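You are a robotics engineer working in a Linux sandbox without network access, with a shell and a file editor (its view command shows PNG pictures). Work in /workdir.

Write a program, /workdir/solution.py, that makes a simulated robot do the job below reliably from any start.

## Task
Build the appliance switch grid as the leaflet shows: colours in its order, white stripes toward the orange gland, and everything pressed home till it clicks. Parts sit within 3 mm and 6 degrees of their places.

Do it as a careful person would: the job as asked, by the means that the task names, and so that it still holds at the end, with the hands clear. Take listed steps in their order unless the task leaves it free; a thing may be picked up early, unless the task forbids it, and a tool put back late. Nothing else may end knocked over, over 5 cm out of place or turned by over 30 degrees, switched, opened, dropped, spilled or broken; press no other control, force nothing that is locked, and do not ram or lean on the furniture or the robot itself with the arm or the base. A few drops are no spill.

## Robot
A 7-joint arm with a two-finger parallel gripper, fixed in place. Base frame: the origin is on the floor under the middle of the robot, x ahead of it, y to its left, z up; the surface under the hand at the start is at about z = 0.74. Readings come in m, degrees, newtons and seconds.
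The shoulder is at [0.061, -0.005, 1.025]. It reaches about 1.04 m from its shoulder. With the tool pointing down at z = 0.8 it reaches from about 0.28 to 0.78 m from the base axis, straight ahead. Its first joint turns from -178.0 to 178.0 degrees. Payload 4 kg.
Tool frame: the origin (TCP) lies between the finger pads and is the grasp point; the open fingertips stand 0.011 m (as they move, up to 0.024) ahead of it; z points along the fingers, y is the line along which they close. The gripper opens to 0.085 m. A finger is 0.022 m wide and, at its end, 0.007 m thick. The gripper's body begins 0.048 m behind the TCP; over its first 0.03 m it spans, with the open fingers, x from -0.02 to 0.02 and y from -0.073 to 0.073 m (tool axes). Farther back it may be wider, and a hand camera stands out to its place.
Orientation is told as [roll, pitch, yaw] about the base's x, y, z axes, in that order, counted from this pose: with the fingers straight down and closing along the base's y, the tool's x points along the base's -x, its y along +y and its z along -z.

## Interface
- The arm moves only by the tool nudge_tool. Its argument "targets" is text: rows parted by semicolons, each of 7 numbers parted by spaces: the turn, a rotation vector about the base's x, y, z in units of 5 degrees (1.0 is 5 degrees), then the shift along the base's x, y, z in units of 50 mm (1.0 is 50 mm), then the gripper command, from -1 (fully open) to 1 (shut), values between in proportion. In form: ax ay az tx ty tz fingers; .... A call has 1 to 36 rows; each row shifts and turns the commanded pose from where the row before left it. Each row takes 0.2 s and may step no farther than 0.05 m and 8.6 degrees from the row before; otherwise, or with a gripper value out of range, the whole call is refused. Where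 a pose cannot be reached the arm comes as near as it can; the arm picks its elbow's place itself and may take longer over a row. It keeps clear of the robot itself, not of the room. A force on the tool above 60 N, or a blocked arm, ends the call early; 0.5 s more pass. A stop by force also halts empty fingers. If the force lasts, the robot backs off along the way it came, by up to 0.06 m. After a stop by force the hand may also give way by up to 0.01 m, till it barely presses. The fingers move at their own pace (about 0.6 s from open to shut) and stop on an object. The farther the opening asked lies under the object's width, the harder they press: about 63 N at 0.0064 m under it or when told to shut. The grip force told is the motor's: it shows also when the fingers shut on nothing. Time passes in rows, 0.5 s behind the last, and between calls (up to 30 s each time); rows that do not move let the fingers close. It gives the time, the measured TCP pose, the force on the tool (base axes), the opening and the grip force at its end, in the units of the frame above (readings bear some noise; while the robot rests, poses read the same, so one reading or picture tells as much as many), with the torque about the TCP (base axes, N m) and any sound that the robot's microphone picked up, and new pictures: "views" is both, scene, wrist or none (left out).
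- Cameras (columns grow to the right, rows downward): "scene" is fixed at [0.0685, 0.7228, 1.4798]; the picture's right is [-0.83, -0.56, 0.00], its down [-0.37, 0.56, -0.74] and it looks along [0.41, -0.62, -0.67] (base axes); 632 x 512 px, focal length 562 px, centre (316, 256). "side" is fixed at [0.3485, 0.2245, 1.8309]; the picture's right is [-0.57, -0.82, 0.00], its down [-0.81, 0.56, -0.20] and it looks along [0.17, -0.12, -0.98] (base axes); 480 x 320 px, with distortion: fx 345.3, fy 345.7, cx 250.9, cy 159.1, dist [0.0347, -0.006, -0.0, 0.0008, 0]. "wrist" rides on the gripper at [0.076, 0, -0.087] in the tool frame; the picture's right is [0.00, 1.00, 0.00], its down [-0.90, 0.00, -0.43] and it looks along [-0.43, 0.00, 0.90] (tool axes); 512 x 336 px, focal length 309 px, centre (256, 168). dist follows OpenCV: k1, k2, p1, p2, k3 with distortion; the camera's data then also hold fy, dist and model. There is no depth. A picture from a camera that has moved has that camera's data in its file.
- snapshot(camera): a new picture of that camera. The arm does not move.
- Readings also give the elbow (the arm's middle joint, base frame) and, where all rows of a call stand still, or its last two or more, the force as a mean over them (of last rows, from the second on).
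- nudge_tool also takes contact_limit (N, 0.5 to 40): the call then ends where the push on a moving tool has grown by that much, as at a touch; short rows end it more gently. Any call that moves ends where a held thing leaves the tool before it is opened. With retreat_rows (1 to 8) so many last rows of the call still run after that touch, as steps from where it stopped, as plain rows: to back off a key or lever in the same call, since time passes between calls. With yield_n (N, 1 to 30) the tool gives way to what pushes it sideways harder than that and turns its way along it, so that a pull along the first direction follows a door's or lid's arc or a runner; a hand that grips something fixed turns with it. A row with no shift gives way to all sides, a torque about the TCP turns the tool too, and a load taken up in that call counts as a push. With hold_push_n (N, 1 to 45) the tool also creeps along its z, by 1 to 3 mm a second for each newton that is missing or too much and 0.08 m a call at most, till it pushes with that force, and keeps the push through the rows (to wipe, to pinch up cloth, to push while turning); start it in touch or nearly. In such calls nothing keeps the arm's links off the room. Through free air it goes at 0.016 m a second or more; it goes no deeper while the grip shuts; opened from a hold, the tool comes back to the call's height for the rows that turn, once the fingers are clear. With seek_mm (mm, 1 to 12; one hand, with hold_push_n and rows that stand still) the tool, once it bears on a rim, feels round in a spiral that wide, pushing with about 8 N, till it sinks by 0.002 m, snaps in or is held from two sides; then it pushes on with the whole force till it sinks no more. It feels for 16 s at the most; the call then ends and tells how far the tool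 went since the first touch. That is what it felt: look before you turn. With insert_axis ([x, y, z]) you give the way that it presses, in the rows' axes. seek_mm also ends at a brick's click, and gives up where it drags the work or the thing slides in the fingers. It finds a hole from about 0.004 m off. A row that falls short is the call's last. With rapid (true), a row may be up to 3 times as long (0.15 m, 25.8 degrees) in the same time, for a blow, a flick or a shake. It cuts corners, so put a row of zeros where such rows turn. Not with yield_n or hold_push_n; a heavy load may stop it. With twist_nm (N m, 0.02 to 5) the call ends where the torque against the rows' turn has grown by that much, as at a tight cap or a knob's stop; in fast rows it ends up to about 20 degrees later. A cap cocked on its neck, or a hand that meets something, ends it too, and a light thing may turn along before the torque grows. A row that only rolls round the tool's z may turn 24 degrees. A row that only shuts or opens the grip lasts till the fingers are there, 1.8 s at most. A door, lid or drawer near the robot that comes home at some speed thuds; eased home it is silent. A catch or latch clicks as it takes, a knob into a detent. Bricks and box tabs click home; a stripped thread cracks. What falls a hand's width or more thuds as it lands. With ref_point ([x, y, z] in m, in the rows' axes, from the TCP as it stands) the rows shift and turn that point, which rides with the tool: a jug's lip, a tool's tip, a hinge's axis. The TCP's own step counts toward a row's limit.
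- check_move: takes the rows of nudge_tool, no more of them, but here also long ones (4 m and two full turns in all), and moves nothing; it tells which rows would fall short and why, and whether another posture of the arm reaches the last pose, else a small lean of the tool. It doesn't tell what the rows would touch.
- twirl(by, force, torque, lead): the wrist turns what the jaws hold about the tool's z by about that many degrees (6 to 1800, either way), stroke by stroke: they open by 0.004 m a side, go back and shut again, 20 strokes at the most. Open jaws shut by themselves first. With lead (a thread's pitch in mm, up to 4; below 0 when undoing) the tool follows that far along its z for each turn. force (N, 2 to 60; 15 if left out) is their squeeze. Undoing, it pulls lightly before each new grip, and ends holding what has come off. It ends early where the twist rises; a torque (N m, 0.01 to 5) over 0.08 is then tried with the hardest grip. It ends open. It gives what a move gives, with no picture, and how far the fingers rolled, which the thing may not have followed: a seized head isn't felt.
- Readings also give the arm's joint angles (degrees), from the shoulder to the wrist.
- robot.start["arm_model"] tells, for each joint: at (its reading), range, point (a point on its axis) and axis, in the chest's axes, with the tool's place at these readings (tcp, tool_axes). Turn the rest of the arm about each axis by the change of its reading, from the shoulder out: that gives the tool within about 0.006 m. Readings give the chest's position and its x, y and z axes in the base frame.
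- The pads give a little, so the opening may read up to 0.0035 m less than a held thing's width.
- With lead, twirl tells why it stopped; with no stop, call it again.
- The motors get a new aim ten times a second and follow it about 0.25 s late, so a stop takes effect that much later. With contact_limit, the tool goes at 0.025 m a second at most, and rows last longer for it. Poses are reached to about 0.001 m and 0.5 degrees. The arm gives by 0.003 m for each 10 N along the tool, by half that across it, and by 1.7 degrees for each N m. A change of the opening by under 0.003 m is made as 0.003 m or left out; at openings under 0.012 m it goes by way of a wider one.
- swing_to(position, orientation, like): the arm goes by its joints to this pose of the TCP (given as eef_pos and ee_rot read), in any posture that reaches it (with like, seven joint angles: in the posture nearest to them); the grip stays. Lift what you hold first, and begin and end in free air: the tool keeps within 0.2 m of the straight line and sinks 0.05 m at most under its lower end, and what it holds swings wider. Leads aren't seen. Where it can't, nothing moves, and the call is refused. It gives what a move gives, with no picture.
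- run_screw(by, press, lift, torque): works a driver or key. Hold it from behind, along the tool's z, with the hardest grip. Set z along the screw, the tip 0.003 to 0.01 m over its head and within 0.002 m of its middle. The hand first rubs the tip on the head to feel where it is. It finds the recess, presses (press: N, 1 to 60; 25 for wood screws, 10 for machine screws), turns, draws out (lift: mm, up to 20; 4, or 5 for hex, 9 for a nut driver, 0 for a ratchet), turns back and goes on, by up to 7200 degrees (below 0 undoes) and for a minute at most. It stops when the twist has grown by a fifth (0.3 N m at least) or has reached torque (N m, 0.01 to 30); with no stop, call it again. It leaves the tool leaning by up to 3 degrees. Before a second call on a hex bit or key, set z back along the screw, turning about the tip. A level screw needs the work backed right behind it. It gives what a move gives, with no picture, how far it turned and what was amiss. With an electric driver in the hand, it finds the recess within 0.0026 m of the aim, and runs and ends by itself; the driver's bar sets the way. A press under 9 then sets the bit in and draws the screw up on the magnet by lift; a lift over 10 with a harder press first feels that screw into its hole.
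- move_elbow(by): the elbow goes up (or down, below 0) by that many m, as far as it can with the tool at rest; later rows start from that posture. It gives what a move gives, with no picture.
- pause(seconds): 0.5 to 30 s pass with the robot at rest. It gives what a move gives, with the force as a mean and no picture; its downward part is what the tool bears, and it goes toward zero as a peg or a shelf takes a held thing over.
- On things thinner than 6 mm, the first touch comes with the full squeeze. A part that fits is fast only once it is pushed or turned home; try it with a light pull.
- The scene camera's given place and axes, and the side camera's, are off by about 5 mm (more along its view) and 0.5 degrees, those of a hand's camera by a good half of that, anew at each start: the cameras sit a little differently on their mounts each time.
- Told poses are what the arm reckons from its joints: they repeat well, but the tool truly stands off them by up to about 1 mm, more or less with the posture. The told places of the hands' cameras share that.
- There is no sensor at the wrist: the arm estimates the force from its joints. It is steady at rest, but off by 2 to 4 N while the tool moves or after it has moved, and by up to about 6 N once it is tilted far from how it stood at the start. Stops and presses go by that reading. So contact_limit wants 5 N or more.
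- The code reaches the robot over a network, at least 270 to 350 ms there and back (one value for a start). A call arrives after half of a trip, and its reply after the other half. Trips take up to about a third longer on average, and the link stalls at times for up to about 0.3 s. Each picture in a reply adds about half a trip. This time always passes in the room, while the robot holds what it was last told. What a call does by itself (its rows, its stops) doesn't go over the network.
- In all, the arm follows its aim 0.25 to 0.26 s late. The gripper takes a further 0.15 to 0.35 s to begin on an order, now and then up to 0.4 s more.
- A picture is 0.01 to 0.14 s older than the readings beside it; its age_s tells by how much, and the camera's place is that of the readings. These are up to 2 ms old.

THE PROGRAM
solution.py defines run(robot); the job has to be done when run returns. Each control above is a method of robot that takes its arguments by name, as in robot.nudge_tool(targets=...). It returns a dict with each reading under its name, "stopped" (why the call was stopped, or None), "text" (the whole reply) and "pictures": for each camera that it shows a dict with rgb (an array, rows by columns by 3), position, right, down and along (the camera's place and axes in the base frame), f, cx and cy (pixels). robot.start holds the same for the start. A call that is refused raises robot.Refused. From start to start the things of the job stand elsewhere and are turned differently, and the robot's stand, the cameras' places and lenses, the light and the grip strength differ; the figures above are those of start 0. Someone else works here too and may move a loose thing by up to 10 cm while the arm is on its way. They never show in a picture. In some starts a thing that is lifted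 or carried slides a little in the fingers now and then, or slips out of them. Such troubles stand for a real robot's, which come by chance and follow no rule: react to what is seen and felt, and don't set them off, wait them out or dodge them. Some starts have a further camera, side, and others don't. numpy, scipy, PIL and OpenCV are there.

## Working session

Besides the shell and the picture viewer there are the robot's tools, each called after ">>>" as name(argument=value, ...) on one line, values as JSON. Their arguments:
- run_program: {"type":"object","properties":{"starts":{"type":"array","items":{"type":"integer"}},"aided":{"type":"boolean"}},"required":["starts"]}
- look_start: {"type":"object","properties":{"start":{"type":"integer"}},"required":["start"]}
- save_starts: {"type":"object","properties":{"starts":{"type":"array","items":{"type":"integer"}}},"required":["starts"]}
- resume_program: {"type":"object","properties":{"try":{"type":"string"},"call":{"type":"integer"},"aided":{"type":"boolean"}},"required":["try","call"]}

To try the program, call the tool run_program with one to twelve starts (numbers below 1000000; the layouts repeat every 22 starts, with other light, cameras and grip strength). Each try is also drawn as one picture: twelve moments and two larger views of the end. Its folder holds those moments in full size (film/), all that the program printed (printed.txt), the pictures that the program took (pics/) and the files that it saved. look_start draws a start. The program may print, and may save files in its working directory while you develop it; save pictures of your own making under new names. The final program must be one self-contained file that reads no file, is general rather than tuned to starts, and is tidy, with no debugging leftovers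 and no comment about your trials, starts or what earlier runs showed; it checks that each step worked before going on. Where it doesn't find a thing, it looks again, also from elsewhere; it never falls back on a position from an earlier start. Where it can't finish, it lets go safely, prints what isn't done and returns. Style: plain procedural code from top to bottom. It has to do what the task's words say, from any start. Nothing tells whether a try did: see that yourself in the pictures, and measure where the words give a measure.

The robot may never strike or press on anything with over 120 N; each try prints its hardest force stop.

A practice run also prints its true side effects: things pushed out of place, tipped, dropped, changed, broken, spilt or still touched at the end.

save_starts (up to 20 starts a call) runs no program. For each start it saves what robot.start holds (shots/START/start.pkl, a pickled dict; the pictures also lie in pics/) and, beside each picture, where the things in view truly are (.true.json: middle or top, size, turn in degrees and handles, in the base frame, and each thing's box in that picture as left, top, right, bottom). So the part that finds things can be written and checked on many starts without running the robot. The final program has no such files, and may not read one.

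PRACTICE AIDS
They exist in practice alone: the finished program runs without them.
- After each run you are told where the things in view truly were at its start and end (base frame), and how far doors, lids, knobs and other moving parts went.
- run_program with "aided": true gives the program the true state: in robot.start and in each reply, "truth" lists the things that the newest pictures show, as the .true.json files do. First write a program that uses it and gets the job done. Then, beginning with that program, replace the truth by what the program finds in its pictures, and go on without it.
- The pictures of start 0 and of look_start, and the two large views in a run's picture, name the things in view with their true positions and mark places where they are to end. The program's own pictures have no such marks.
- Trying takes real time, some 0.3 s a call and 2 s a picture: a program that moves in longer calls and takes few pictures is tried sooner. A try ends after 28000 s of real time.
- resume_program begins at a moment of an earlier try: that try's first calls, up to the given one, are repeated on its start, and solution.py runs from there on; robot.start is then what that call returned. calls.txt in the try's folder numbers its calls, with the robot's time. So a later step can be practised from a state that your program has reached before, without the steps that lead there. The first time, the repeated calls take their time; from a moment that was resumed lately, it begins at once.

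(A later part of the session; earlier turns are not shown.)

View /workdir/v/a.png

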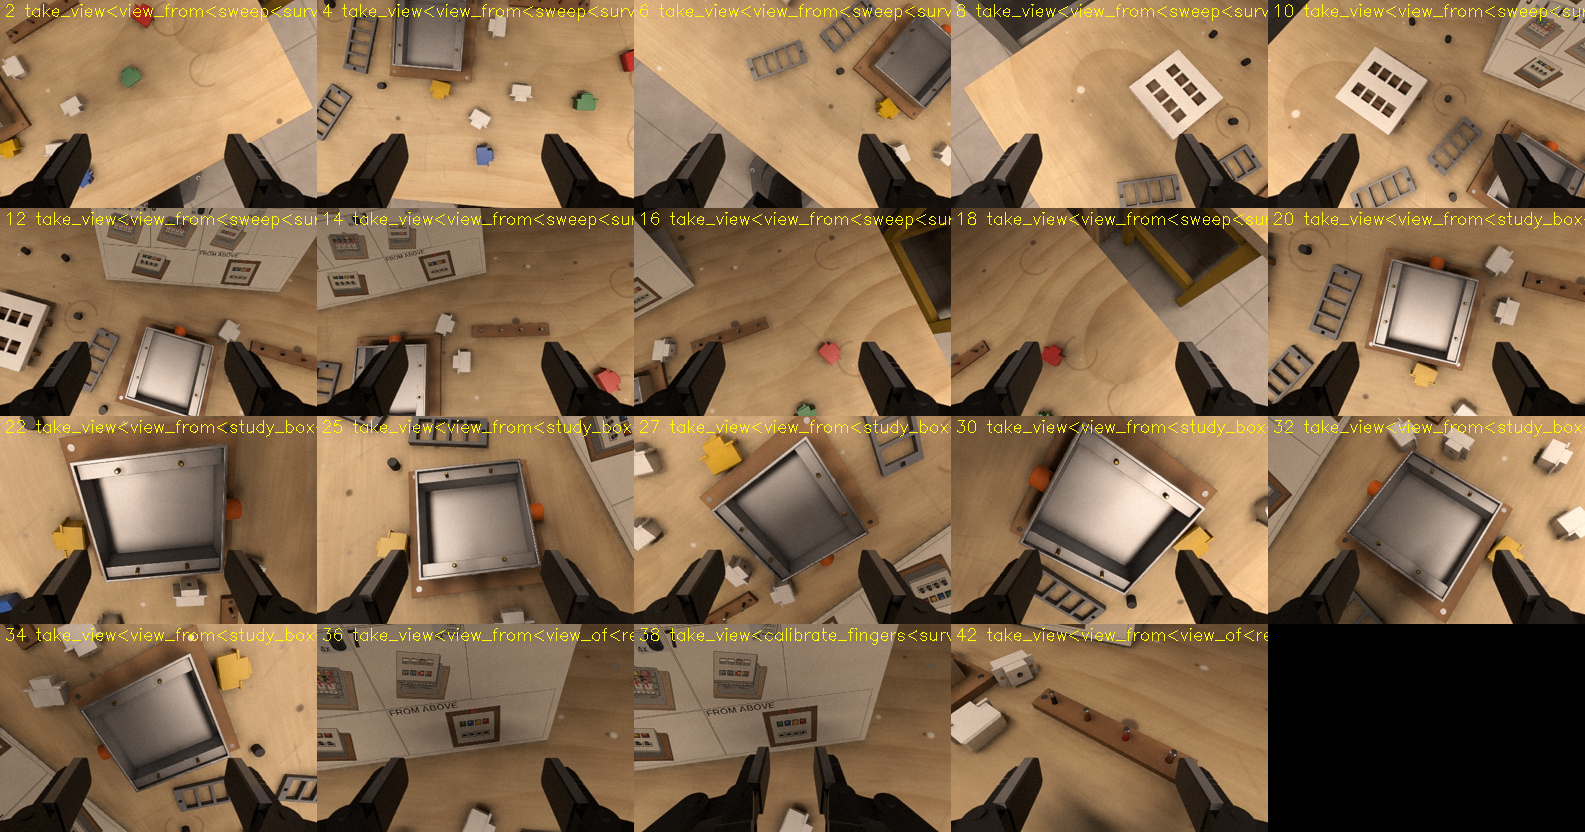

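```bash
cd /workdir && ls -la . src && wc -l src/* && cat src/p1.py src/p2.py
```

```text
.:
total 200
drwxr-xr-x  8 agent agent  4096 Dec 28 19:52 .
drwxr-xr-x 22 root  root   4096 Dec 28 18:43 ..
-rw-r--r--  1 agent agent  4202 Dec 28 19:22 base.py
-rw-r--r--  1 agent agent  2370 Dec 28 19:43 cs.py
-rw-r--r--  1 agent agent  3003 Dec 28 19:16 dims.pkl
-rw-r--r--  1 agent agent  1896 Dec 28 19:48 dv.py
-rw-r--r--  1 agent agent   863 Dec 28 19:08 e1.py
-rw-r--r--  1 agent agent  1694 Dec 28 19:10 e2.py
-rw-r--r--  1 agent agent   939 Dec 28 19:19 e3.py
-rw-r--r--  1 agent agent   189 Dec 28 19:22 e4.py
-rw-r--r--  1 agent agent  1117 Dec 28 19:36 e5.py
-rw-r--r--  1 agent agent  1088 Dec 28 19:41 e6.py
-rw-r--r--  1 agent agent  1905 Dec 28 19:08 kin.py
-rw-r--r--  1 agent agent  1065 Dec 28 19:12 lg.py
-rw-r--r--  1 agent agent  1133 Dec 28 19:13 m1.py
-rw-r--r--  1 agent agent  4323 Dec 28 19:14 m2.py
-rw-r--r--  1 agent agent   967 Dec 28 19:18 m3.py
-rw-r--r--  1 agent agent   969 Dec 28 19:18 m4.py
-rw-r--r--  1 agent agent   501 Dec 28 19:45 m5.py
-rw-r--r--  1 agent agent   670 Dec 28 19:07 mont.py
-rw-r--r--  1 agent agent  3113 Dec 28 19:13 off.py
drwxr-xr-x  2 agent agent  4096 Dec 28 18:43 pics
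-rw-r--r--  1 agent agent   744 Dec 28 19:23 reach.py
drwxr-xr-x 15 agent agent  4096 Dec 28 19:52 runs
-rw-r--r--  1 agent agent   740 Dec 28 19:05 sheet.py
drwxr-xr-x 22 agent agent  4096 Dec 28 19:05 shots
-rw-r--r--  1 agent agent 47414 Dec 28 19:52 solution.py
drwxr-xr-x  2 agent agent  4096 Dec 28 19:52 src
drwxr-xr-x  3 agent agent  4096 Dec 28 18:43 start0
-rw-r--r--  1 agent agent  2229 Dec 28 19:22 t0.py
-rw-r--r--  1 agent agent   607 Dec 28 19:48 t1.py
-rw-r--r--  1 agent agent   374 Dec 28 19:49 t2.py
-rw-r--r--  1 agent agent  1233 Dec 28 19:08 top.py
-rw-r--r--  1 agent agent   317 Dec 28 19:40 tr.py
drwxr-xr-x  2 agent agent  4096 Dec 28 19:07 v
-rw-r--r--  1 agent agent  5498 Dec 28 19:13 vis.py

src:
total 64
drwxr-xr-x 2 agent agent  4096 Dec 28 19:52 .
drwxr-xr-x 8 agent agent  4096 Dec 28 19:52 ..
-rw-r--r-- 1 agent agent  2085 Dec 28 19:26 dev.py
-rw-r--r-- 1 agent agent  8144 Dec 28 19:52 p1.py
-rw-r--r-- 1 agent agent  8098 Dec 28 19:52 p2.py
-rw-r--r-- 1 agent agent 18495 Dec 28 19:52 p3.py
-rw-r--r-- 1 agent agent  9832 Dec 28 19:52 p4.py
-rw-r--r-- 1 agent agent   760 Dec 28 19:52 x1.py
   34 src/dev.py
  184 src/p1.py
  202 src/p2.py
  384 src/p3.py
  211 src/p4.py
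   10 src/x1.py
 1025 total
"""Build the appliance switch grid: frames, switches, fuse holders, fuses, caps, cover plate.

Parts are found by fitting their edges in the hand camera's pictures. Poses are 4 x 4
matrices in the base frame, in metres; the shapes of the parts are written in millimetres.
"""
import itertools
from types import SimpleNamespace

import cv2
import numpy as np
from numpy.linalg import inv, norm
from scipy.spatial import ConvexHull
from scipy.spatial.transform import Rotation

MM = 0.001
X, Y, Z = np.eye(3)
TOOL_DOWN = np.diag([-1.0, 1.0, -1.0])
FULL_OPENING = 0.085

S = SimpleNamespace()  # what the program knows: the robot, its last reply, the things seen


class Stuck(Exception):
    """The job cannot go on; the message says why."""


# ---------------------------------------------------------------- poses

def pose(R=np.eye(3), p=(0, 0, 0)):
    T = np.eye(4)
    T[:3, :3], T[:3, 3] = R, p
    return T


def turn(axis, degrees=1.0):
    return Rotation.from_rotvec(np.multiply(axis, degrees), degrees=True).as_matrix()


def turn_between(A, B):
    """Rotation vector, in degrees about the base's axes, that takes pose A to pose B."""
    return Rotation.from_matrix(B[:3, :3] @ A[:3, :3].T).as_rotvec(degrees=True)


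def moved(T, shift=(0, 0, 0), spin=(0, 0, 0)):
    return pose(turn(spin) @ T[:3, :3], T[:3, 3] + shift)


def apply(T, points):
    return np.asarray(points) @ T[:3, :3].T + T[:3, 3]


def heading(v):
    return np.degrees(np.arctan2(v[1], v[0]))


def angle(a, b):
    return np.degrees(np.arctan2(norm(np.cross(a, b)), np.dot(a, b)))


def wrapped(degrees):
    return (degrees + 180) % 360 - 180


def apart(A, B):
    return norm(A[:2, 3] - B[:2, 3])


# ---------------------------------------------------------------- shapes: unions of convex solids

def block(xs, ys, zs):
    return np.array([[x, y, z] for x in xs for y in ys for z in zs], float)


def stack(*levels):
    """A centred solid from (half x, half y, z) levels."""
    return np.vstack([block((-x, x), (-y, y), (z,)) for x, y, z in levels])


def lathe(*levels, at=(0, 0), sides=24):
    """A round solid from (radius, z) levels."""
    a = np.arange(sides) * 2 * np.pi / sides
    return np.vstack([np.c_[at[0] + r * np.cos(a), at[1] + r * np.sin(a), np.full(sides, z)] for r, z in levels])


def four_windows(half_length, half_window, ys, zs):
    """The bars and ends around a row of four windows."""
    ends = [-half_length] + [x + s * half_window for x in (-42, -14, 14, 42) for s in (-1, 1)] + [half_length]
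    return [block(ends[k:k + 2], ys, zs) for k in range(0, 10, 2)]


def distance_to(shape, points):
    """How far points (in the shape's frame) lie outside it, or a little less; negative inside."""
    heights = points @ shape.planes[:, :3].T + shape.planes[:, 3]
    return np.maximum.reduceat(heights, shape.first, axis=1).min(axis=1)


def make_shape(solids, spacing):
    """Face planes of the solids, and points along the edges that show on their union."""
    solids = [solid * MM for solid in solids]
    planes, rows = [], []
    for solid in solids:
        hull = ConvexHull(solid)
        planes.append(hull.equations[np.unique(hull.equations.round(5) + 0.0, axis=0, return_index=True)[1]])
        for face, corners in enumerate(hull.simplices):
            for k, other in enumerate(hull.neighbors[face]):
                n1, n2 = hull.equations[face, :3], hull.equations[other, :3]
                if other > face and n1 @ n2 < 0.9999:
                    a, b = solid[np.delete(corners, k)]
                    count = max(1, int(norm(b - a) / MM / spacing))
                    rows += [[a + (b - a) * (i + 0.5) / count, (b - a) / norm(b - a), n1, n2] for i in range(count)]
    corners = np.vstack(solids)
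    shape = SimpleNamespace(solids=solids, corners=corners, planes=np.vstack(planes),
                            first=np.cumsum([0] + [len(p) for p in planes[:-1]]),
                            middle=(corners.min(0) + corners.max(0)) / 2, radius=norm(np.ptp(corners, axis=0)) / 2)
    points, along, n1, n2 = np.array(rows).transpose(1, 0, 2)
    cos = (n1 * n2).sum(1, keepdims=True)
    a, b = [(u - cos * v) / np.maximum(1 - cos ** 2, 0.3) * 0.1 * MM for u, v in ((n1, n2), (n2, n1))]
    shows = sum(distance_to(shape, points + probe) < 0 for probe in (a - b, b - a, a + b)) % 2 == 0
    shape.points, shape.along, shape.n1, shape.n2 = points[shows], along[shows], n1[shows], n2[shows]
    shape.sharp = cos[shows, 0] < 0.9
    return shape


def make_shapes():
    """The kit. The box's gland points along its x; a row of modules runs along a frame's x."""
    both = (-1, 1)
    box = [stack((95, 95, 0), (95, 95, 12)), stack((69.5, 69.5, 12), (69.5, 69.5, 15)),
           lathe((10, 72.5), (10, 93), at=(30, 0), sides=16)[:, ::-1]]
    frame = four_windows(56.7, 11.5, (-21.75, 21.75), (0, 10))
    plate = [stack((73.5, 16, 13), (73.5, 16, 16))]
    flanges = []
    for s in both:
        box += [block((s * 69.5, s * 72.5), (-72.5, 72.5), (12, 51.8)),
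                block((-69.5, 69.5), (s * 69.5, s * 72.5), (12, 51.8)),
                block((-69.5, 69.5), (s * 54.9, s * 69.5), (12, 46))]
        box += [lathe((2.4, 46), (2.4, 54), (1.3, 55.5), at=(s * 30, t * 60), sides=12) for t in both]
        box += [lathe((3.8, 12), (3.8, 13), at=(s * 84, t * 84), sides=12) for t in both]
        frame += [block((-66, 66), (s * 21.75, s * 27), (0, 10)), block((s * 63.3, s * 66), (-21.75, 21.75), (0, 10))]
        frame += [block((s * 56.7, s * 63.3), (t * 3.4, t * 21.75), (0, 10)) for t in both]
        plate += four_windows(73.5, 11.35, (s * 16, s * 44), (13, 16))
        plate += [block((-73.5, 73.5), (s * 44, s * 73.5), (13, 16)),
                  block((s * 70.5, s * 73.5), (-73.5, 73.5), (0, 13)),
                  block((-70.5, 70.5), (s * 70.5, s * 73.5), (0, 13))]
        flanges.append(block((-12.5, 12.5), (s * 13, s * 24.9), (0, 3)))
    body = stack((8.8, 19, -24), (10.75, 21, -22), (10.75, 21, 0))
    switch = [body, *flanges, stack((10.75, 13, 0), (10.75, 13, 12.3), (9.5, 11.8, 13.5)),
              stack((8.25, 9.25, 13), (8.25, 9.25, 15.7))]
    holder = [body, *flanges, stack((10.3, 12.9, 0), (10.3, 12.9, 13.5)), lathe((3.6, 13.2), (3.6, 13.65), sides=12)]
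    rack = [stack((90, 14, 0), (90, 14, 9.5))] + [lathe((3.8, 9), (3.8, 10.3), at=(s * 83, 0), sides=12) for s in both]
    return dict(box=make_shape(box, 4), frame=make_shape(frame, 3), plate=make_shape(plate, 4),
                switch=make_shape(switch, 1.5), holder=make_shape(holder, 1.5), rack=make_shape(rack, 3),
                fuse=make_shape([lathe((3.1, 0), (3.1, 25.3))], 1.5),
                cap=make_shape([lathe((8.3, 0), (8.3, 14.3), (7.4, 15.4))], 1.5),
                stand=make_shape([block((-90, 90), (s * 29, s * 41), (0, 24.5)) for s in both], 8),
                leaflet=make_shape([block((-212, 212), (0, 305), (-2, 0))], 8))


def tip_ahead(gap):
    """How far the fingertips stand ahead of the TCP at this opening."""
    return np.sqrt(0.05715 ** 2 - (gap / 2 - 0.0055) ** 2) - 0.033


def finger_pads(gap):
    h, tip = gap / 2 / MM, tip_ahead(gap) / MM
    side = [(11, -37.5), (11, -3), (10.1, -0.9), (8, 0)]
    return [np.array([[a * x, s * y, tip + z] for x, z in side for a in (-1, 1) for y in (h, h + 6.6)]) for s in (-1, 1)]


def finger_links(gap):
    h, tip = gap / 2 / MM, tip_ahead(gap) / MM
    solids = []
    for s in (-1, 1):
        solids += [np.vstack([block((-7, 7), (s * (h + 6), s * (h + out)), (tip - back,))
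                              for out, back in ((10.5, 4.5), (14, 11), (15, 37))]),
                   np.vstack([block((-14, 14), (s * h, s * (h + 16)), (tip - 34,)),
                              block((-20, 20), (s * h, s * (h + 30)), (tip - 48,)),
                              block((-20, 20), (s * 5, s * (64 + h / 4.7)), (-52, -80))])]
    return solids


def hand_body():
    """Palm, wrist and the two cameras that stand out on the tool's +x side."""
    return [lathe((44, -78), (44, -150), (50, -170), (50, -340), sides=16),
            block((30, 105), (-25, 25), (-125, -76)), block((30, 85), (-48, 48), (-200, -150))]


# ---------------------------------------------------------------- the arm's reach

def read_arm(start):
    model = start["arm_model"]
    points = np.array(model["point"])
    chest = pose(np.array(start["chest axes"]).T, start["chest position"])
    S.shoulder = apply(chest, [points[0, 0], points[0, 1], points[1, 2]])
    S.upper_arm, S.forearm = norm(points[3] - points[1]), norm(points[5] - points[3])
    S.wrist_length = norm(model["tcp"] - points[5])
    S.joint_range = np.array(model["range"], float)
    S.joint_range[4] = -130, 130  # stay on one side of the wrist's straight position
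    S.joint_range[5, 0] = 5


def joints_for(T):
    """Joint angles that reach T with the elbow up, and the degrees to spare at the tightest joint."""
    wrist = T[:3, 3] - S.wrist_length * T[:3, 2] - S.shoulder
    a, b, c = S.upper_arm, S.forearm, norm(wrist)
    bend = np.arccos(np.clip((c * c - a * a - b * b) / (2 * a * b), -1, 1))
    lean = np.arctan2(norm(wrist[:2]), wrist[2]) - np.arctan2(b * np.sin(bend), a + b * np.cos(bend))
    q1, q2, q4 = heading(wrist), np.degrees(lean), np.degrees(bend)
    R = (turn(Z, q1) @ turn(Y, q2 + q4)).T @ T[:3, :3]
    q = np.array([q1, q2, 0, q4, -heading(R[:, 2]), angle(R[:, 2], Z), heading([R[2, 0], R[2, 1]])])
    spare = np.minimum(q - S.joint_range[:, 0], S.joint_range[:, 1] - q)
    spare[3] = min(spare[3], q4 - 14)
    return q, spare.min()


def pose_at(q):
    upper = turn(Z, q[0]) @ turn(Y, q[1])
    fore = upper @ turn(Y, q[3])
    R = fore @ turn(Z, -q[4]) @ turn(Y, q[5]) @ turn(Z, 180 - q[6])
    return pose(R, S.shoulder + S.upper_arm * upper[:, 2] + S.forearm * fore[:, 2] + S.wrist_length * R[:, 2])


def spare_reach(*poses):
    return min(joints_for(T)[1] for T in poses)


# ---------------------------------------------------------------- room around the hand

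def hand_points(gap):
    """Points on the hand at this opening, each with the room that it needs around it."""
    key = round(gap / MM / 2)
    if key not in S.hand_cache:
        gap = key * 2 * MM
        groups = [(finger_pads(gap), 4, 0), (finger_links(gap)[::2], 6, 0), (finger_links(gap)[1::2], 10, 3),
                  (hand_body(), 16, 8)]
        clouds = [(make_shape(solids, spacing).points, room) for solids, spacing, room in groups]
        S.hand_cache[key] = (np.vstack([c for c, _ in clouds]),
                             np.concatenate([np.full(len(c), room * MM) for c, room in clouds]))
    return S.hand_cache[key]


def room_around(points, needed, things):
    room = np.full(len(points), 0.1)
    for thing in things:
        shape = S.shapes[thing.kind]
        local = apply(inv(thing.T), points)
        near = norm(local - shape.middle, axis=1) < shape.radius + 0.04
        if near.any():
            room[near] = np.minimum(room[near], distance_to(shape, local[near]))
    return (room - needed).min()


def hand_room(H, gap, things, load=None):
    """The room between the hand at H (with its load) and the things, and its height over the bench."""
    points, needed = hand_points(gap)
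    if load is not None:
        extra = apply(load.held, S.shapes[load.kind].points[::4])
        points, needed = np.vstack([points, extra]), np.r_[needed, np.zeros(len(extra))]
    points = apply(H, points)
    return room_around(points, needed, things), (points[:, 2] - needed).min() - S.bench


def others(*left_out):
    return [t for t in S.things if t is not S.load and not any(t is other for other in left_out)]


# ---------------------------------------------------------------- moving

def told_pose():
    R = Rotation.from_euler("xyz", S.reply["ee_rot"], degrees=True).as_matrix()
    return pose(R @ TOOL_DOWN, S.reply["eef_pos"])


def hand():
    """Where the middle between the fingers is."""
    return told_pose() @ S.hand_offset


def take_aim():
    S.aim, S.landings = hand(), 1


def line(A, B, step=0.045):
    shift, spin = B[:3, 3] - A[:3, 3], turn_between(A, B)
    count = int(max(norm(shift) / step, norm(spin) / 7.5)) + 1
    return [moved(A, shift * k / count, spin * k / count) for k in range(1, count + 1)]


def nudge(poses, **options):
    """Send the hand through the poses. Tells whether it got to the last one."""
    rows, last = [], S.aim
    for T in poses:
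        shift = (T @ inv(S.hand_offset) - last @ inv(S.hand_offset))[:3, 3]
        rows.append(" ".join(f"{v:.5f}" for v in (*turn_between(last, T) / 5, *shift / 0.05, S.fingers)))
        last = T
    S.reply = S.robot.nudge_tool(targets=";".join(rows), **options)
    miss, twist = (hand() - last)[:3, 3], turn_between(last, hand())
    if S.reply["stopped"] or "hold_push_n" in options or norm(miss) > 0.003 or norm(twist) > 2:
        take_aim()
        return False
    # Each move lands a little off the commanded pose; the mean of the landings tells where that is.
    if norm((last - S.aim)[:3, 3]) > MM:
        S.landings = min(S.landings + 1, 6)
        last = moved(last, miss / S.landings, twist / S.landings)
    S.aim = last
    return True


def follow(waypoints, step=0.045, **options):
    poses = [T for A, B in zip([S.aim] + waypoints, waypoints) for T in line(A, B, step)]
    return all(nudge(poses[k:k + 36], **options) for k in range(0, len(poses), 36))


def set_opening(gap):
    S.fingers = float(np.clip(1 - 2 * gap / FULL_OPENING, -1, 1))
    nudge([S.aim])


def opening():
    return S.reply["finger_gap"]


def pulled_in(T, radius=0.56):
    out = (T[:3, 3] - S.shoulder) * (1, 1, 0)
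    return moved(T, -out * max(0, 1 - radius / norm(out)))


def route(goal):
    """Waypoints to the goal along which the hand and its load stay clear, or None."""
    start, things = S.aim, others()
    ways = [[start, goal], [start, pulled_in(start), goal], [start, pulled_in(goal), goal],
            [start, pulled_in(start), pulled_in(goal), goal]]
    best = None
    for way in ways:
        qs = [joints_for(T)[0] for T in way]
        qs[0][6] = S.reply["joint angles"][6] + wrapped(qs[0][6] - S.reply["joint angles"][6])
        path = [start]
        for qa, qb, B in zip(qs, qs[1:], way[1:]):
            count = int(np.abs((qb - qa) * (2, 2, 0, 2, 1, 1, 1)).max() / 7) + 1
            path += [pose_at(qa + (qb - qa) * k / count) for k in range(1, count)] + [B]
        heights = []
        for T in path:
            for rise in np.arange(0, 0.3, 0.01):
                room, height = hand_room(moved(T, rise * Z), opening(), things, S.load)
                if room > 0.015 and height > 0.044:
                    break
            heights.append(T[2, 3] + rise)
        heights = [max(heights[max(0, k - 1):k + 2]) for k in range(len(path))]
        rises = [h - T[2, 3] for T, h in zip(path, heights)]
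        path = [moved(T, rise * Z) for T, rise in zip(path, rises)]
        cost = max(rises) + 0.02 * len(way) + any(joints_for(T)[0][3] < 8 for T in path)
        if best is None or cost < best[0]:
            best = cost, path + [goal]
        if cost < 0.15:
            break
    return best[1] if best[0] < 0.35 else None


def raise_elbow():
    """The elbow drifts sideways as the hand turns; swing it back up, in free air."""
    room, height = hand_room(hand(), opening(), others(), S.load)
    if abs(S.reply["joint angles"][2]) > 30 and min(room, height) > 0.03:
        q = joints_for(hand())[0]
        try:
            S.reply = S.robot.swing_to(position=list(S.reply["eef_pos"]), orientation=list(S.reply["ee_rot"]),
                                       like=[float(a) for a in np.clip(q, *S.joint_range.T)])
        except S.robot.Refused:
            return
        take_aim()


def travel(goal, **options):
    """Go to the goal through free air. Tells whether the hand got there with what it held."""
    for _ in range(3):
        path = route(goal)
        if path is None:
            return False
        if follow(path, **options):
            return True
        if S.load is not None and not still_held():
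            return False
        raise_elbow()
    return False


def still_held():
    return abs(opening() - S.load.width) < 0.004 and S.reply["finger_force"] > 5
```

```bash
cd /workdir && cat src/p3.py
```

```text
# ---------------------------------------------------------------- pictures

def camera_place(picture):
    R = Rotation.from_matrix(np.c_[picture["right"], picture["down"], picture["along"]]).as_matrix()
    return pose(R, picture["position"])


def make_view(picture, gap):
    view = SimpleNamespace(told=camera_place(picture), rgb=picture["rgb"].astype("f4"), gap=gap, f=picture["f"],
                           centre=np.array([picture["cx"], picture["cy"]]) - 0.5)
    place_view(view)
    return view


def place_view(view):
    """Set the camera's and the hand's pose, and mark the pixels that the fingers cover."""
    view.T = view.told @ S.camera_fix
    view.hand = view.told @ inv(S.mount) @ S.hand_offset
    fingers = [solid * MM for solid in finger_pads(view.gap) + finger_links(view.gap)]
    view.fingers = grown(silhouette(view, fingers[:2], view.hand), 1) | grown(silhouette(view, fingers[2:], view.hand), 4)
    view.colours = None


def take_view():
    return make_view(S.robot.snapshot(camera="wrist")["pictures"]["wrist"], opening())


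def project(view, points):
    Q = (points - view.T[:3, 3]) @ view.T[:3, :3]
    return Q[..., :2] / np.maximum(Q[..., 2:], 0.005) * view.f + view.centre


def on_level(view, pixels, z):
    x = (np.asarray(pixels) - view.centre) / view.f
    rays = np.concatenate([x, np.ones_like(x[..., :1])], axis=-1) @ view.T[:3, :3].T
    return view.T[:3, 3] + rays * (z - view.T[2, 3]) / np.minimum(rays[..., 2:], -0.01)


def sample(image, pixels):
    return cv2.remap(image, pixels.astype("f4"), None, cv2.INTER_LINEAR, borderMode=cv2.BORDER_REPLICATE)


def fill(size, polygons):
    mask = np.zeros(size, "u1")
    for polygon in polygons:
        cv2.fillConvexPoly(mask, cv2.convexHull((polygon * 16).astype("i4")), 1, cv2.LINE_8, 4)
    return mask


def silhouette(view, solids, T):
    return fill(view.rgb.shape[:2], [project(view, apply(T, solid)) for solid in solids])


def grown(mask, pixels):
    return cv2.dilate(mask, cv2.getStructuringElement(cv2.MORPH_ELLIPSE, (2 * pixels + 1,) * 2))


def middle(thing):
    return apply(thing.T, S.shapes[thing.kind].middle)


def range_of(view, thing):
    return norm(middle(thing) - view.T[:3, 3])


def in_picture(view, points, border=3):
    pixels, (height, width) = project(view, points), view.fingers.shape
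    inside = (pixels > border).all(1) & (pixels < (width - 1 - border, height - 1 - border)).all(1)
    return inside & (sample(view.fingers, pixels[None])[0] == 0)


# ---------------------------------------------------------------- colours, measured against the bench's wood

def ramp(x, zero, one):
    return np.clip((x - zero) / (one - zero), 0, 1)


def tints(rgb):
    """Redness, blueness and lightness, as logarithms."""
    logs = np.log(rgb + 4)
    return np.stack([logs[..., 0] - logs[..., 1], logs[..., 2] - logs[..., 1], logs[..., 1]], axis=-1)


def colours(view):
    """For each colour's name, how surely each pixel has it."""
    if view.colours is None:
        tint = tints(cv2.GaussianBlur(view.rgb, (0, 0), 0.7)) - S.wood
        wood = (np.abs(tint) < (0.07, 0.09, 0.9)).all(2) & (view.fingers == 0)
        if wood.mean() > 0.1:
            tint -= np.median(tint[wood], axis=0)
        u, v, light = tint.transpose(2, 0, 1)
        weight = cv2.blur(cv2.blur(wood.astype("f4"), (61, 61)), (61, 61))
        light = light - cv2.blur(cv2.blur((wood * light).astype("f4"), (61, 61)), (61, 61)) / (weight + 0.01)
        c = dict(green=ramp(-u - v, 0.1, 0.3) * ramp(-u, 0.12, 0.25),
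                 blue=ramp(v - u, 0.56, 0.72) * ramp(v, 0.15, 0.3), red=ramp(u, 0.3, 0.5) * ramp(v, -0.6, -0.4),
                 yellow=ramp(-v, 0.25, 0.4) * ramp(u, 0.45, 0.3) * ramp(u, -0.25, -0.1),
                 orange=ramp(u, 0.3, 0.5) * ramp(-v, 0.35, 0.55))
        plain = 1 - np.max(list(c.values()), axis=0)
        c["black"] = plain * np.maximum(ramp(light, -0.6, -0.9), ramp(v, 0.06, 0.14) * ramp(light, -0.15, -0.35))
        c["white"] = plain * ramp(v, 0.04, 0.11) * ramp(light, -1.0, -0.7)
        c["grey"] = plain * np.maximum(ramp(v, 0.06, 0.14), c["black"]) * ramp(light, 0.2, 0.0)
        c["brown"] = plain * ramp(u - v, 0.06, 0.16) * ramp(light, -0.15, -0.35)
        c["mixed"] = np.max([c["white"], c["black"], c["brown"], c["orange"]], axis=0)
        c["wood"] = 1 - np.maximum(c["mixed"], 1 - plain)
        view.colours, view.light = {name: value.astype("f4") for name, value in c.items()}, light
        places = on_level(view, np.dstack(np.meshgrid(*map(np.arange, light.shape[::-1]))), S.bench + 0.01)
        depth = (places - view.T[:3, 3]) @ view.T[:3, 2]
        view.pixel_area = (depth / view.f) ** 2 * (norm(places - S.shoulder, axis=2) < 1.2)
    return view.colours


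# ---------------------------------------------------------------- fitting a shape's edges

def blocked(shape, eye, points):
    """Which of the points the shape hides from the eye; all in the shape's frame."""
    height = shape.planes[:, :3] @ eye + shape.planes[:, 3] + 0.04 * MM
    slope = (points - eye) @ shape.planes[:, :3].T
    slope[np.abs(slope) < 1e-12] = 1e-12
    crossing = -height / slope
    enters = np.maximum.reduceat(np.where(slope < 0, crossing, 0), shape.first, axis=1)
    leaves = np.minimum.reduceat(np.where(slope > 0, crossing, 1), shape.first, axis=1)
    return (enters < leaves).any(axis=1)


def hidden_by(things, eye, points):
    hidden = np.zeros(len(points), bool)
    rays = (points - eye) / norm(points - eye, axis=1, keepdims=True)
    for thing in things:
        shape, back = S.shapes[thing.kind], inv(thing.T)
        near = norm(np.cross(rays, middle(thing) - eye), axis=1) < shape.radius
        if near.any():
            hidden[near] |= blocked(shape, apply(back, eye), apply(back, points[near]))
    return hidden


def outline(view, shape, T, around):
    """Points on the shape's edges that show in the view, and the edges' directions."""
    eye = apply(inv(T), view.T[:3, 3])
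    one, two = (((eye - shape.points) * n).sum(1) > 0 for n in (shape.n1, shape.n2))
    k = np.flatnonzero(np.where(shape.sharp, one | two, one ^ two) & in_picture(view, apply(T, shape.points)))
    k = k[~blocked(shape, eye, shape.points[k])]
    k = k[~hidden_by(around, view.T[:3, 3], apply(T, shape.points[k]))]
    return apply(T, shape.points[k]), shape.along[k] @ T[:3, :3].T


def match_edges(view, points, along, reach):
    """Look across each edge point for the picture's edge.

    Gives the offset in pixels, a weight, and how the offset changes per metre that the point moves.
    """
    pixels = project(view, points)
    tangent = project(view, points + 0.1 * MM * along) - pixels
    tangent /= norm(tangent, axis=1, keepdims=True) + 1e-12
    normal = tangent[:, ::-1] * (-1, 1)
    steps = np.arange(-reach - 1, reach + 1.01, 0.5)
    across = pixels[:, None] + steps[:, None] * normal[:, None]
    profile = sum(sample(view.rgb, across + side * tangent[:, None]) for side in (-1, 0, 1)) / 3
    contrast = norm(profile[:, 2:] - profile[:, :-2], axis=2) / (profile[:, 1:-1].mean(2) + 40) * 100
    before, at, after = contrast[:, :-2], contrast[:, 1:-1], contrast[:, 2:]
    merit = (at >= before) * (at > after) * np.sqrt(at) * np.exp(-(steps[2:-2] / reach) ** 2)
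    best = np.arange(len(points)), merit.argmax(1)
    bend = np.minimum(before[best] - 2 * at[best] + after[best], -1e-6)
    offset = steps[2:-2][best[1]] + np.clip(0.25 * (before[best] - after[best]) / bend, -0.25, 0.25)
    depth = (points - view.T[:3, 3]) @ view.T[:3, 2]
    slope = np.c_[normal * view.f, -(normal * (pixels - view.centre)).sum(1)] / depth[:, None] @ view.T[:3, :3].T
    return offset, ramp(at[best], 1.5, 7.5) * (merit[best] > 0), slope


def motion_rows(slope, levers, axes=np.eye(3)):
    """Change of the offsets per millimetre along, and per degree about, the axes."""
    return np.c_[slope @ axes * MM, np.cross(levers, slope) @ axes * np.radians(1)]


def robust_step(rows, offset, weight, reach, spread, so_far):
    """One least-squares step that plays down stray edges and keeps within the spread allowed."""
    step, free = np.zeros(len(spread)), np.asarray(spread) > 0
    A, prior = rows[:, free], 1 / np.asarray(spread, float)[free] ** 2
    for scale in (reach / 1.5, reach / 3, reach / 4):
        w = weight / (1 + ((offset - rows @ step) / scale) ** 2)
        step[free] = np.linalg.solve(A.T * w @ A + np.diag(prior), A.T @ (w * offset) - prior * so_far[free])
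    return step


def fit(shape, T, views, around=(), spread=(10, 10, 0, 0, 0, 20), reaches=(4, 3, 2, 1.5), axes=np.eye(3)):
    """Move the shape onto its edges in the views. Gives its pose and the share of its edges found."""
    so_far, support = np.zeros(6), 0
    for reach in reaches:
        pivot, found = apply(T, shape.middle), []
        for view in views:
            points, along = outline(view, shape, T, around)
            if len(points) > 4:
                found.append((points, *match_edges(view, points, along, reach)))
        if not found:
            return T, 0
        points, offset, weight, slope = (np.concatenate(column) for column in zip(*found))
        rows = motion_rows(slope, points - pivot, axes)
        step = robust_step(rows, offset, weight, reach, spread, so_far)
        so_far += step
        R = turn(axes @ step[3:])
        T = pose(R, pivot - R @ pivot + axes @ step[:3] * MM) @ T
        support = (weight * np.exp(-(offset - rows @ step) ** 2)).mean()
    return T, support


# ---------------------------------------------------------------- finding things on the bench

SWITCH_COLOURS = ("green", "blue", "yellow", "red")
KIT = [("plate", "white", 1), ("frame", "grey", 2), *[("switch", colour, 1) for colour in SWITCH_COLOURS],
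       ("holder", "white", 4), ("cap", "black", 4)]
BENCH_GRID = np.mgrid[0:1.2:0.02, -1:1:0.02, 0:1][..., 0].transpose(1, 2, 0)


def resting_poses(kind):
    """The ways in which a kind can rest: (pose over the bench, headings that differ, handicap)."""
    module = [(turn(Y, -85), 0, 360, 0), (np.eye(3), 0, 180, 0), (turn(X, 180), 0, 180, 0.1),
              (turn(X, 80), 0, 360, 0.1)]
    ways = dict(switch=module, holder=module, leaflet=[(turn(X, 60), 0, 360, 0)],
                plate=[(np.eye(3), 0.0248, 180, 0), (np.eye(3), 0, 180, 0.05)],
                cap=[(np.eye(3), 0, 1, 0), (turn(X, 90), 0, 180, 0.05)],
                fuse=[(turn(X, 90), 0, 180, 0), (np.eye(3), 0, 1, 0.05)]).get(kind, [(np.eye(3), 0, 180, 0)])
    shape = S.shapes[kind]
    return [(pose(R, -R @ shape.middle * (1, 1, 0) + (S.bench + height - (shape.corners @ R[2]).min()) * Z),
             period, handicap) for R, height, period, handicap in ways]


def slide_outline(view, evidence, shape, poses):
    """Slide the shape's silhouette, at each pose, over the evidence. Gives (score, pose) for each."""
    centre = apply(poses[0], shape.middle)
    pixel = project(view, centre)
    scale = min(1.5, 30 * norm(centre - view.T[:3, 3]) / (view.f * shape.radius))
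    smooth = cv2.GaussianBlur(evidence, (0, 0), 0.4 / scale)
    window = cv2.warpAffine(smooth, np.c_[scale * np.eye(2), 60 - scale * pixel], (121, 121))
    results = []
    for T in poses:
        inner = fill((81, 81), [(project(view, apply(T, solid)) - pixel) * scale + 40 for solid in shape.solids])
        ring = grown(inner, 3) - inner
        template = (inner / max(inner.sum(), 1) - ring / max(ring.sum(), 1)).astype("f4") / 2
        _, score, _, at = cv2.minMaxLoc(cv2.matchTemplate(window, template, cv2.TM_CCORR))
        results.append((score, moved(T, on_level(view, pixel + np.subtract(at, 20) / scale, centre[2]) - centre)))
    return results


def agreement(view, thing, unknown):
    """Shares of the thing's silhouette that show and that have its colour, and of its rim that have not."""
    shape, colour = S.shapes[thing.kind], colours(view)[thing.colour]
    inner = silhouette(view, shape.solids, thing.T)
    ring = grown(inner, max(2, int(0.1 * shape.radius * view.f / range_of(view, thing)))) > inner
    inside, ring = (inner > 0) & ~unknown, ring & ~unknown
    if inside.sum() < 10 or ring.sum() < 10:
        return 0, 0, 0
    whole = in_picture(view, apply(thing.T, shape.points), 0).mean()
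    return min(whole, inside.sum() / inner.sum()), colour[inside].mean(), 1 - colour[ring].mean()


def covered(view, things, margin=0.0):
    """The pixels that the fingers or these things take up."""
    mask = view.fingers.copy()
    for thing in things:
        shape = S.shapes[thing.kind]
        if in_picture(view, apply(thing.T, shape.points), -20).any():
            slack = margin * (3 if thing.kind == "leaflet" else 1) * view.f / range_of(view, thing)
            mask |= grown(silhouette(view, shape.solids, thing.T), int(min(slack, 12)))
    return mask > 0


def recognise(view, kind, colour, pixel, unknown, around):
    """The pose of a thing of this kind near the pixel that best explains the picture."""
    shape = S.shapes[kind]
    evidence = (2 * colours(view)[colour] - 1) * ~unknown
    guesses = []
    for rest, period, handicap in resting_poses(kind):
        height = apply(rest, shape.middle)[2]
        place = on_level(view, pixel, height)
        for step in (30, 10, 5) if shape.radius > 0.06 else (30, 10):
            poses = [pose(turn(Z, yaw), place * (1, 1, 0)) @ rest for yaw in range(0, period, step)]
            results = slide_outline(view, evidence, shape, poses)
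            scores = np.array([score for score, _ in results])
            place = apply(results[scores.argmax()][1], shape.middle)
            if scores.max() < 0.2:
                break
        peaks = np.flatnonzero((scores >= np.roll(scores, 1)) & (scores >= np.roll(scores, -1)))
        guesses += [(scores[k] - handicap, handicap, results[k][1]) for k in peaks]
    guesses.sort(key=lambda guess: -guess[0])
    best = None
    for score, handicap, T in guesses[:5]:
        if score > max(0.25, guesses[0][0] - 0.15):
            thing = SimpleNamespace(kind=kind, colour=colour, fixed=False)
            blur = max(4, round(0.06 * shape.radius * view.f / norm(T[:3, 3] - view.T[:3, 3])))
            thing.T, thing.support = fit(shape, T, [view], around, reaches=(blur, blur, blur // 2 + 1, 2, 1.5))
            thing.shown, thing.filled, thing.framed = agreement(view, thing, unknown)
            thing.merit = thing.filled + thing.framed - 1 + thing.support - handicap
            thing.range = range_of(view, thing) / max(thing.shown, 0.1) ** 2
            if best is None or thing.merit > best.merit:
                best = thing
    return best


def on_bench(view, thing, unknown):
    """Whether the thing is within reach and has wood around it."""
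    inner = silhouette(view, S.shapes[thing.kind].solids, thing.T)
    ring = (grown(inner, 14) > grown(inner, 4)) & ~unknown
    return norm(middle(thing) - S.shoulder) < 1.2 and ring.any() and colours(view)["wood"][ring].mean() > 0.4


def believable(view, thing, unknown):
    shown = 0.15 if thing.kind == "leaflet" else 0.6
    if thing.shown < shown or thing.filled < 0.6 or thing.merit < 1.05 or not on_bench(view, thing, unknown):
        return False
    light = view.light[(silhouette(view, S.shapes[thing.kind].solids, thing.T) > 0) & ~unknown]
    if thing.kind == "cap":
        return np.percentile(light, 15) < -0.85 and thing.framed > 0.65
    return thing.kind not in ("holder", "plate") or np.percentile(light, 80) > -0.15


def spot(view, kind, colour, known):
    """Things of a kind and colour that show in the view, besides the known ones."""
    shape, found = S.shapes[kind], []
    unknown = covered(view, known, 0.002)
    left = (colours(view)[colour] > 0.5) & ~unknown
    least_area = 0.35 * np.sort(np.ptp(shape.corners, axis=0))[1] * shape.radius
    for _ in range(10):
        count, labels, _, centres = cv2.connectedComponentsWithStats(left.astype("u1"))
        areas = np.bincount(labels.ravel(), (left * view.pixel_area).ravel(), count)
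        areas[areas > 16 * shape.radius ** 2] = 0
        k = areas.argmax()
        if areas[k] < least_area:
            break
        thing = recognise(view, kind, colour, centres[k], unknown, known + found)
        if thing and believable(view, thing, unknown):
            found.append(thing)
            unknown |= covered(view, [thing], 0.002)
            left &= ~unknown
        else:
            left &= labels != k
    return found


def twins(kind):
    """The turns after which a kind's shape is the same."""
    turns = [turn(Z, yaw) for yaw in range(0, 360, 15 if kind in ("fuse", "cap") else 180)]
    return [pose(R) for R in turns]


def twin_nearest(kind, T, other):
    return min((T @ twin for twin in twins(kind)), key=lambda twin: norm(turn_between(twin, other)))


def is_known(thing):
    return any(thing is other for other in S.things)


def forget(thing):
    S.things = [other for other in S.things if other is not thing]


def take_in(view, wanted=None, spared=None):
    """Bring what is known of the loose parts up to date with the view."""
    if S.load is not None:
        S.load.T = view.hand @ S.load.held
    for kind, colour, _ in KIT:
        doubtful = {}
        for thing in others(spared):
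            if (thing.kind, thing.colour) == (kind, colour) and not thing.fixed:
                shown, filled, _ = agreement(view, thing, covered(view, [t for t in S.things if t is not thing]))
                closer = range_of(view, thing) < 0.7 * thing.range * shown ** 2
                if shown > 0.5 and (closer or filled < 0.65 or thing is wanted):
                    doubtful[id(thing)] = thing, filled
        for new in spot(view, kind, colour, [t for t in S.things if id(t) not in doubtful]):
            new.view = view
            same = [t for t in others(spared) if (t.kind, t.colour) == (kind, colour) and not t.fixed
                    and norm(middle(t) - middle(new)) < 0.008 + 0.5 * S.shapes[kind].radius]
            if same:
                new.T = twin_nearest(kind, new.T, same[0].T)
                vars(same[0]).update(vars(new))
                doubtful.pop(id(same[0]), None)
            else:
                S.things.append(new)
        for thing, filled in doubtful.values():
            if filled < 0.45 or thing is wanted:
                forget(thing)
    wood = sample(colours(view)["wood"], project(view, BENCH_GRID + S.bench * Z)) > 0.5
    S.bare |= wood & in_picture(view, (BENCH_GRID + S.bench * Z).reshape(-1, 3)).reshape(wood.shape)
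```

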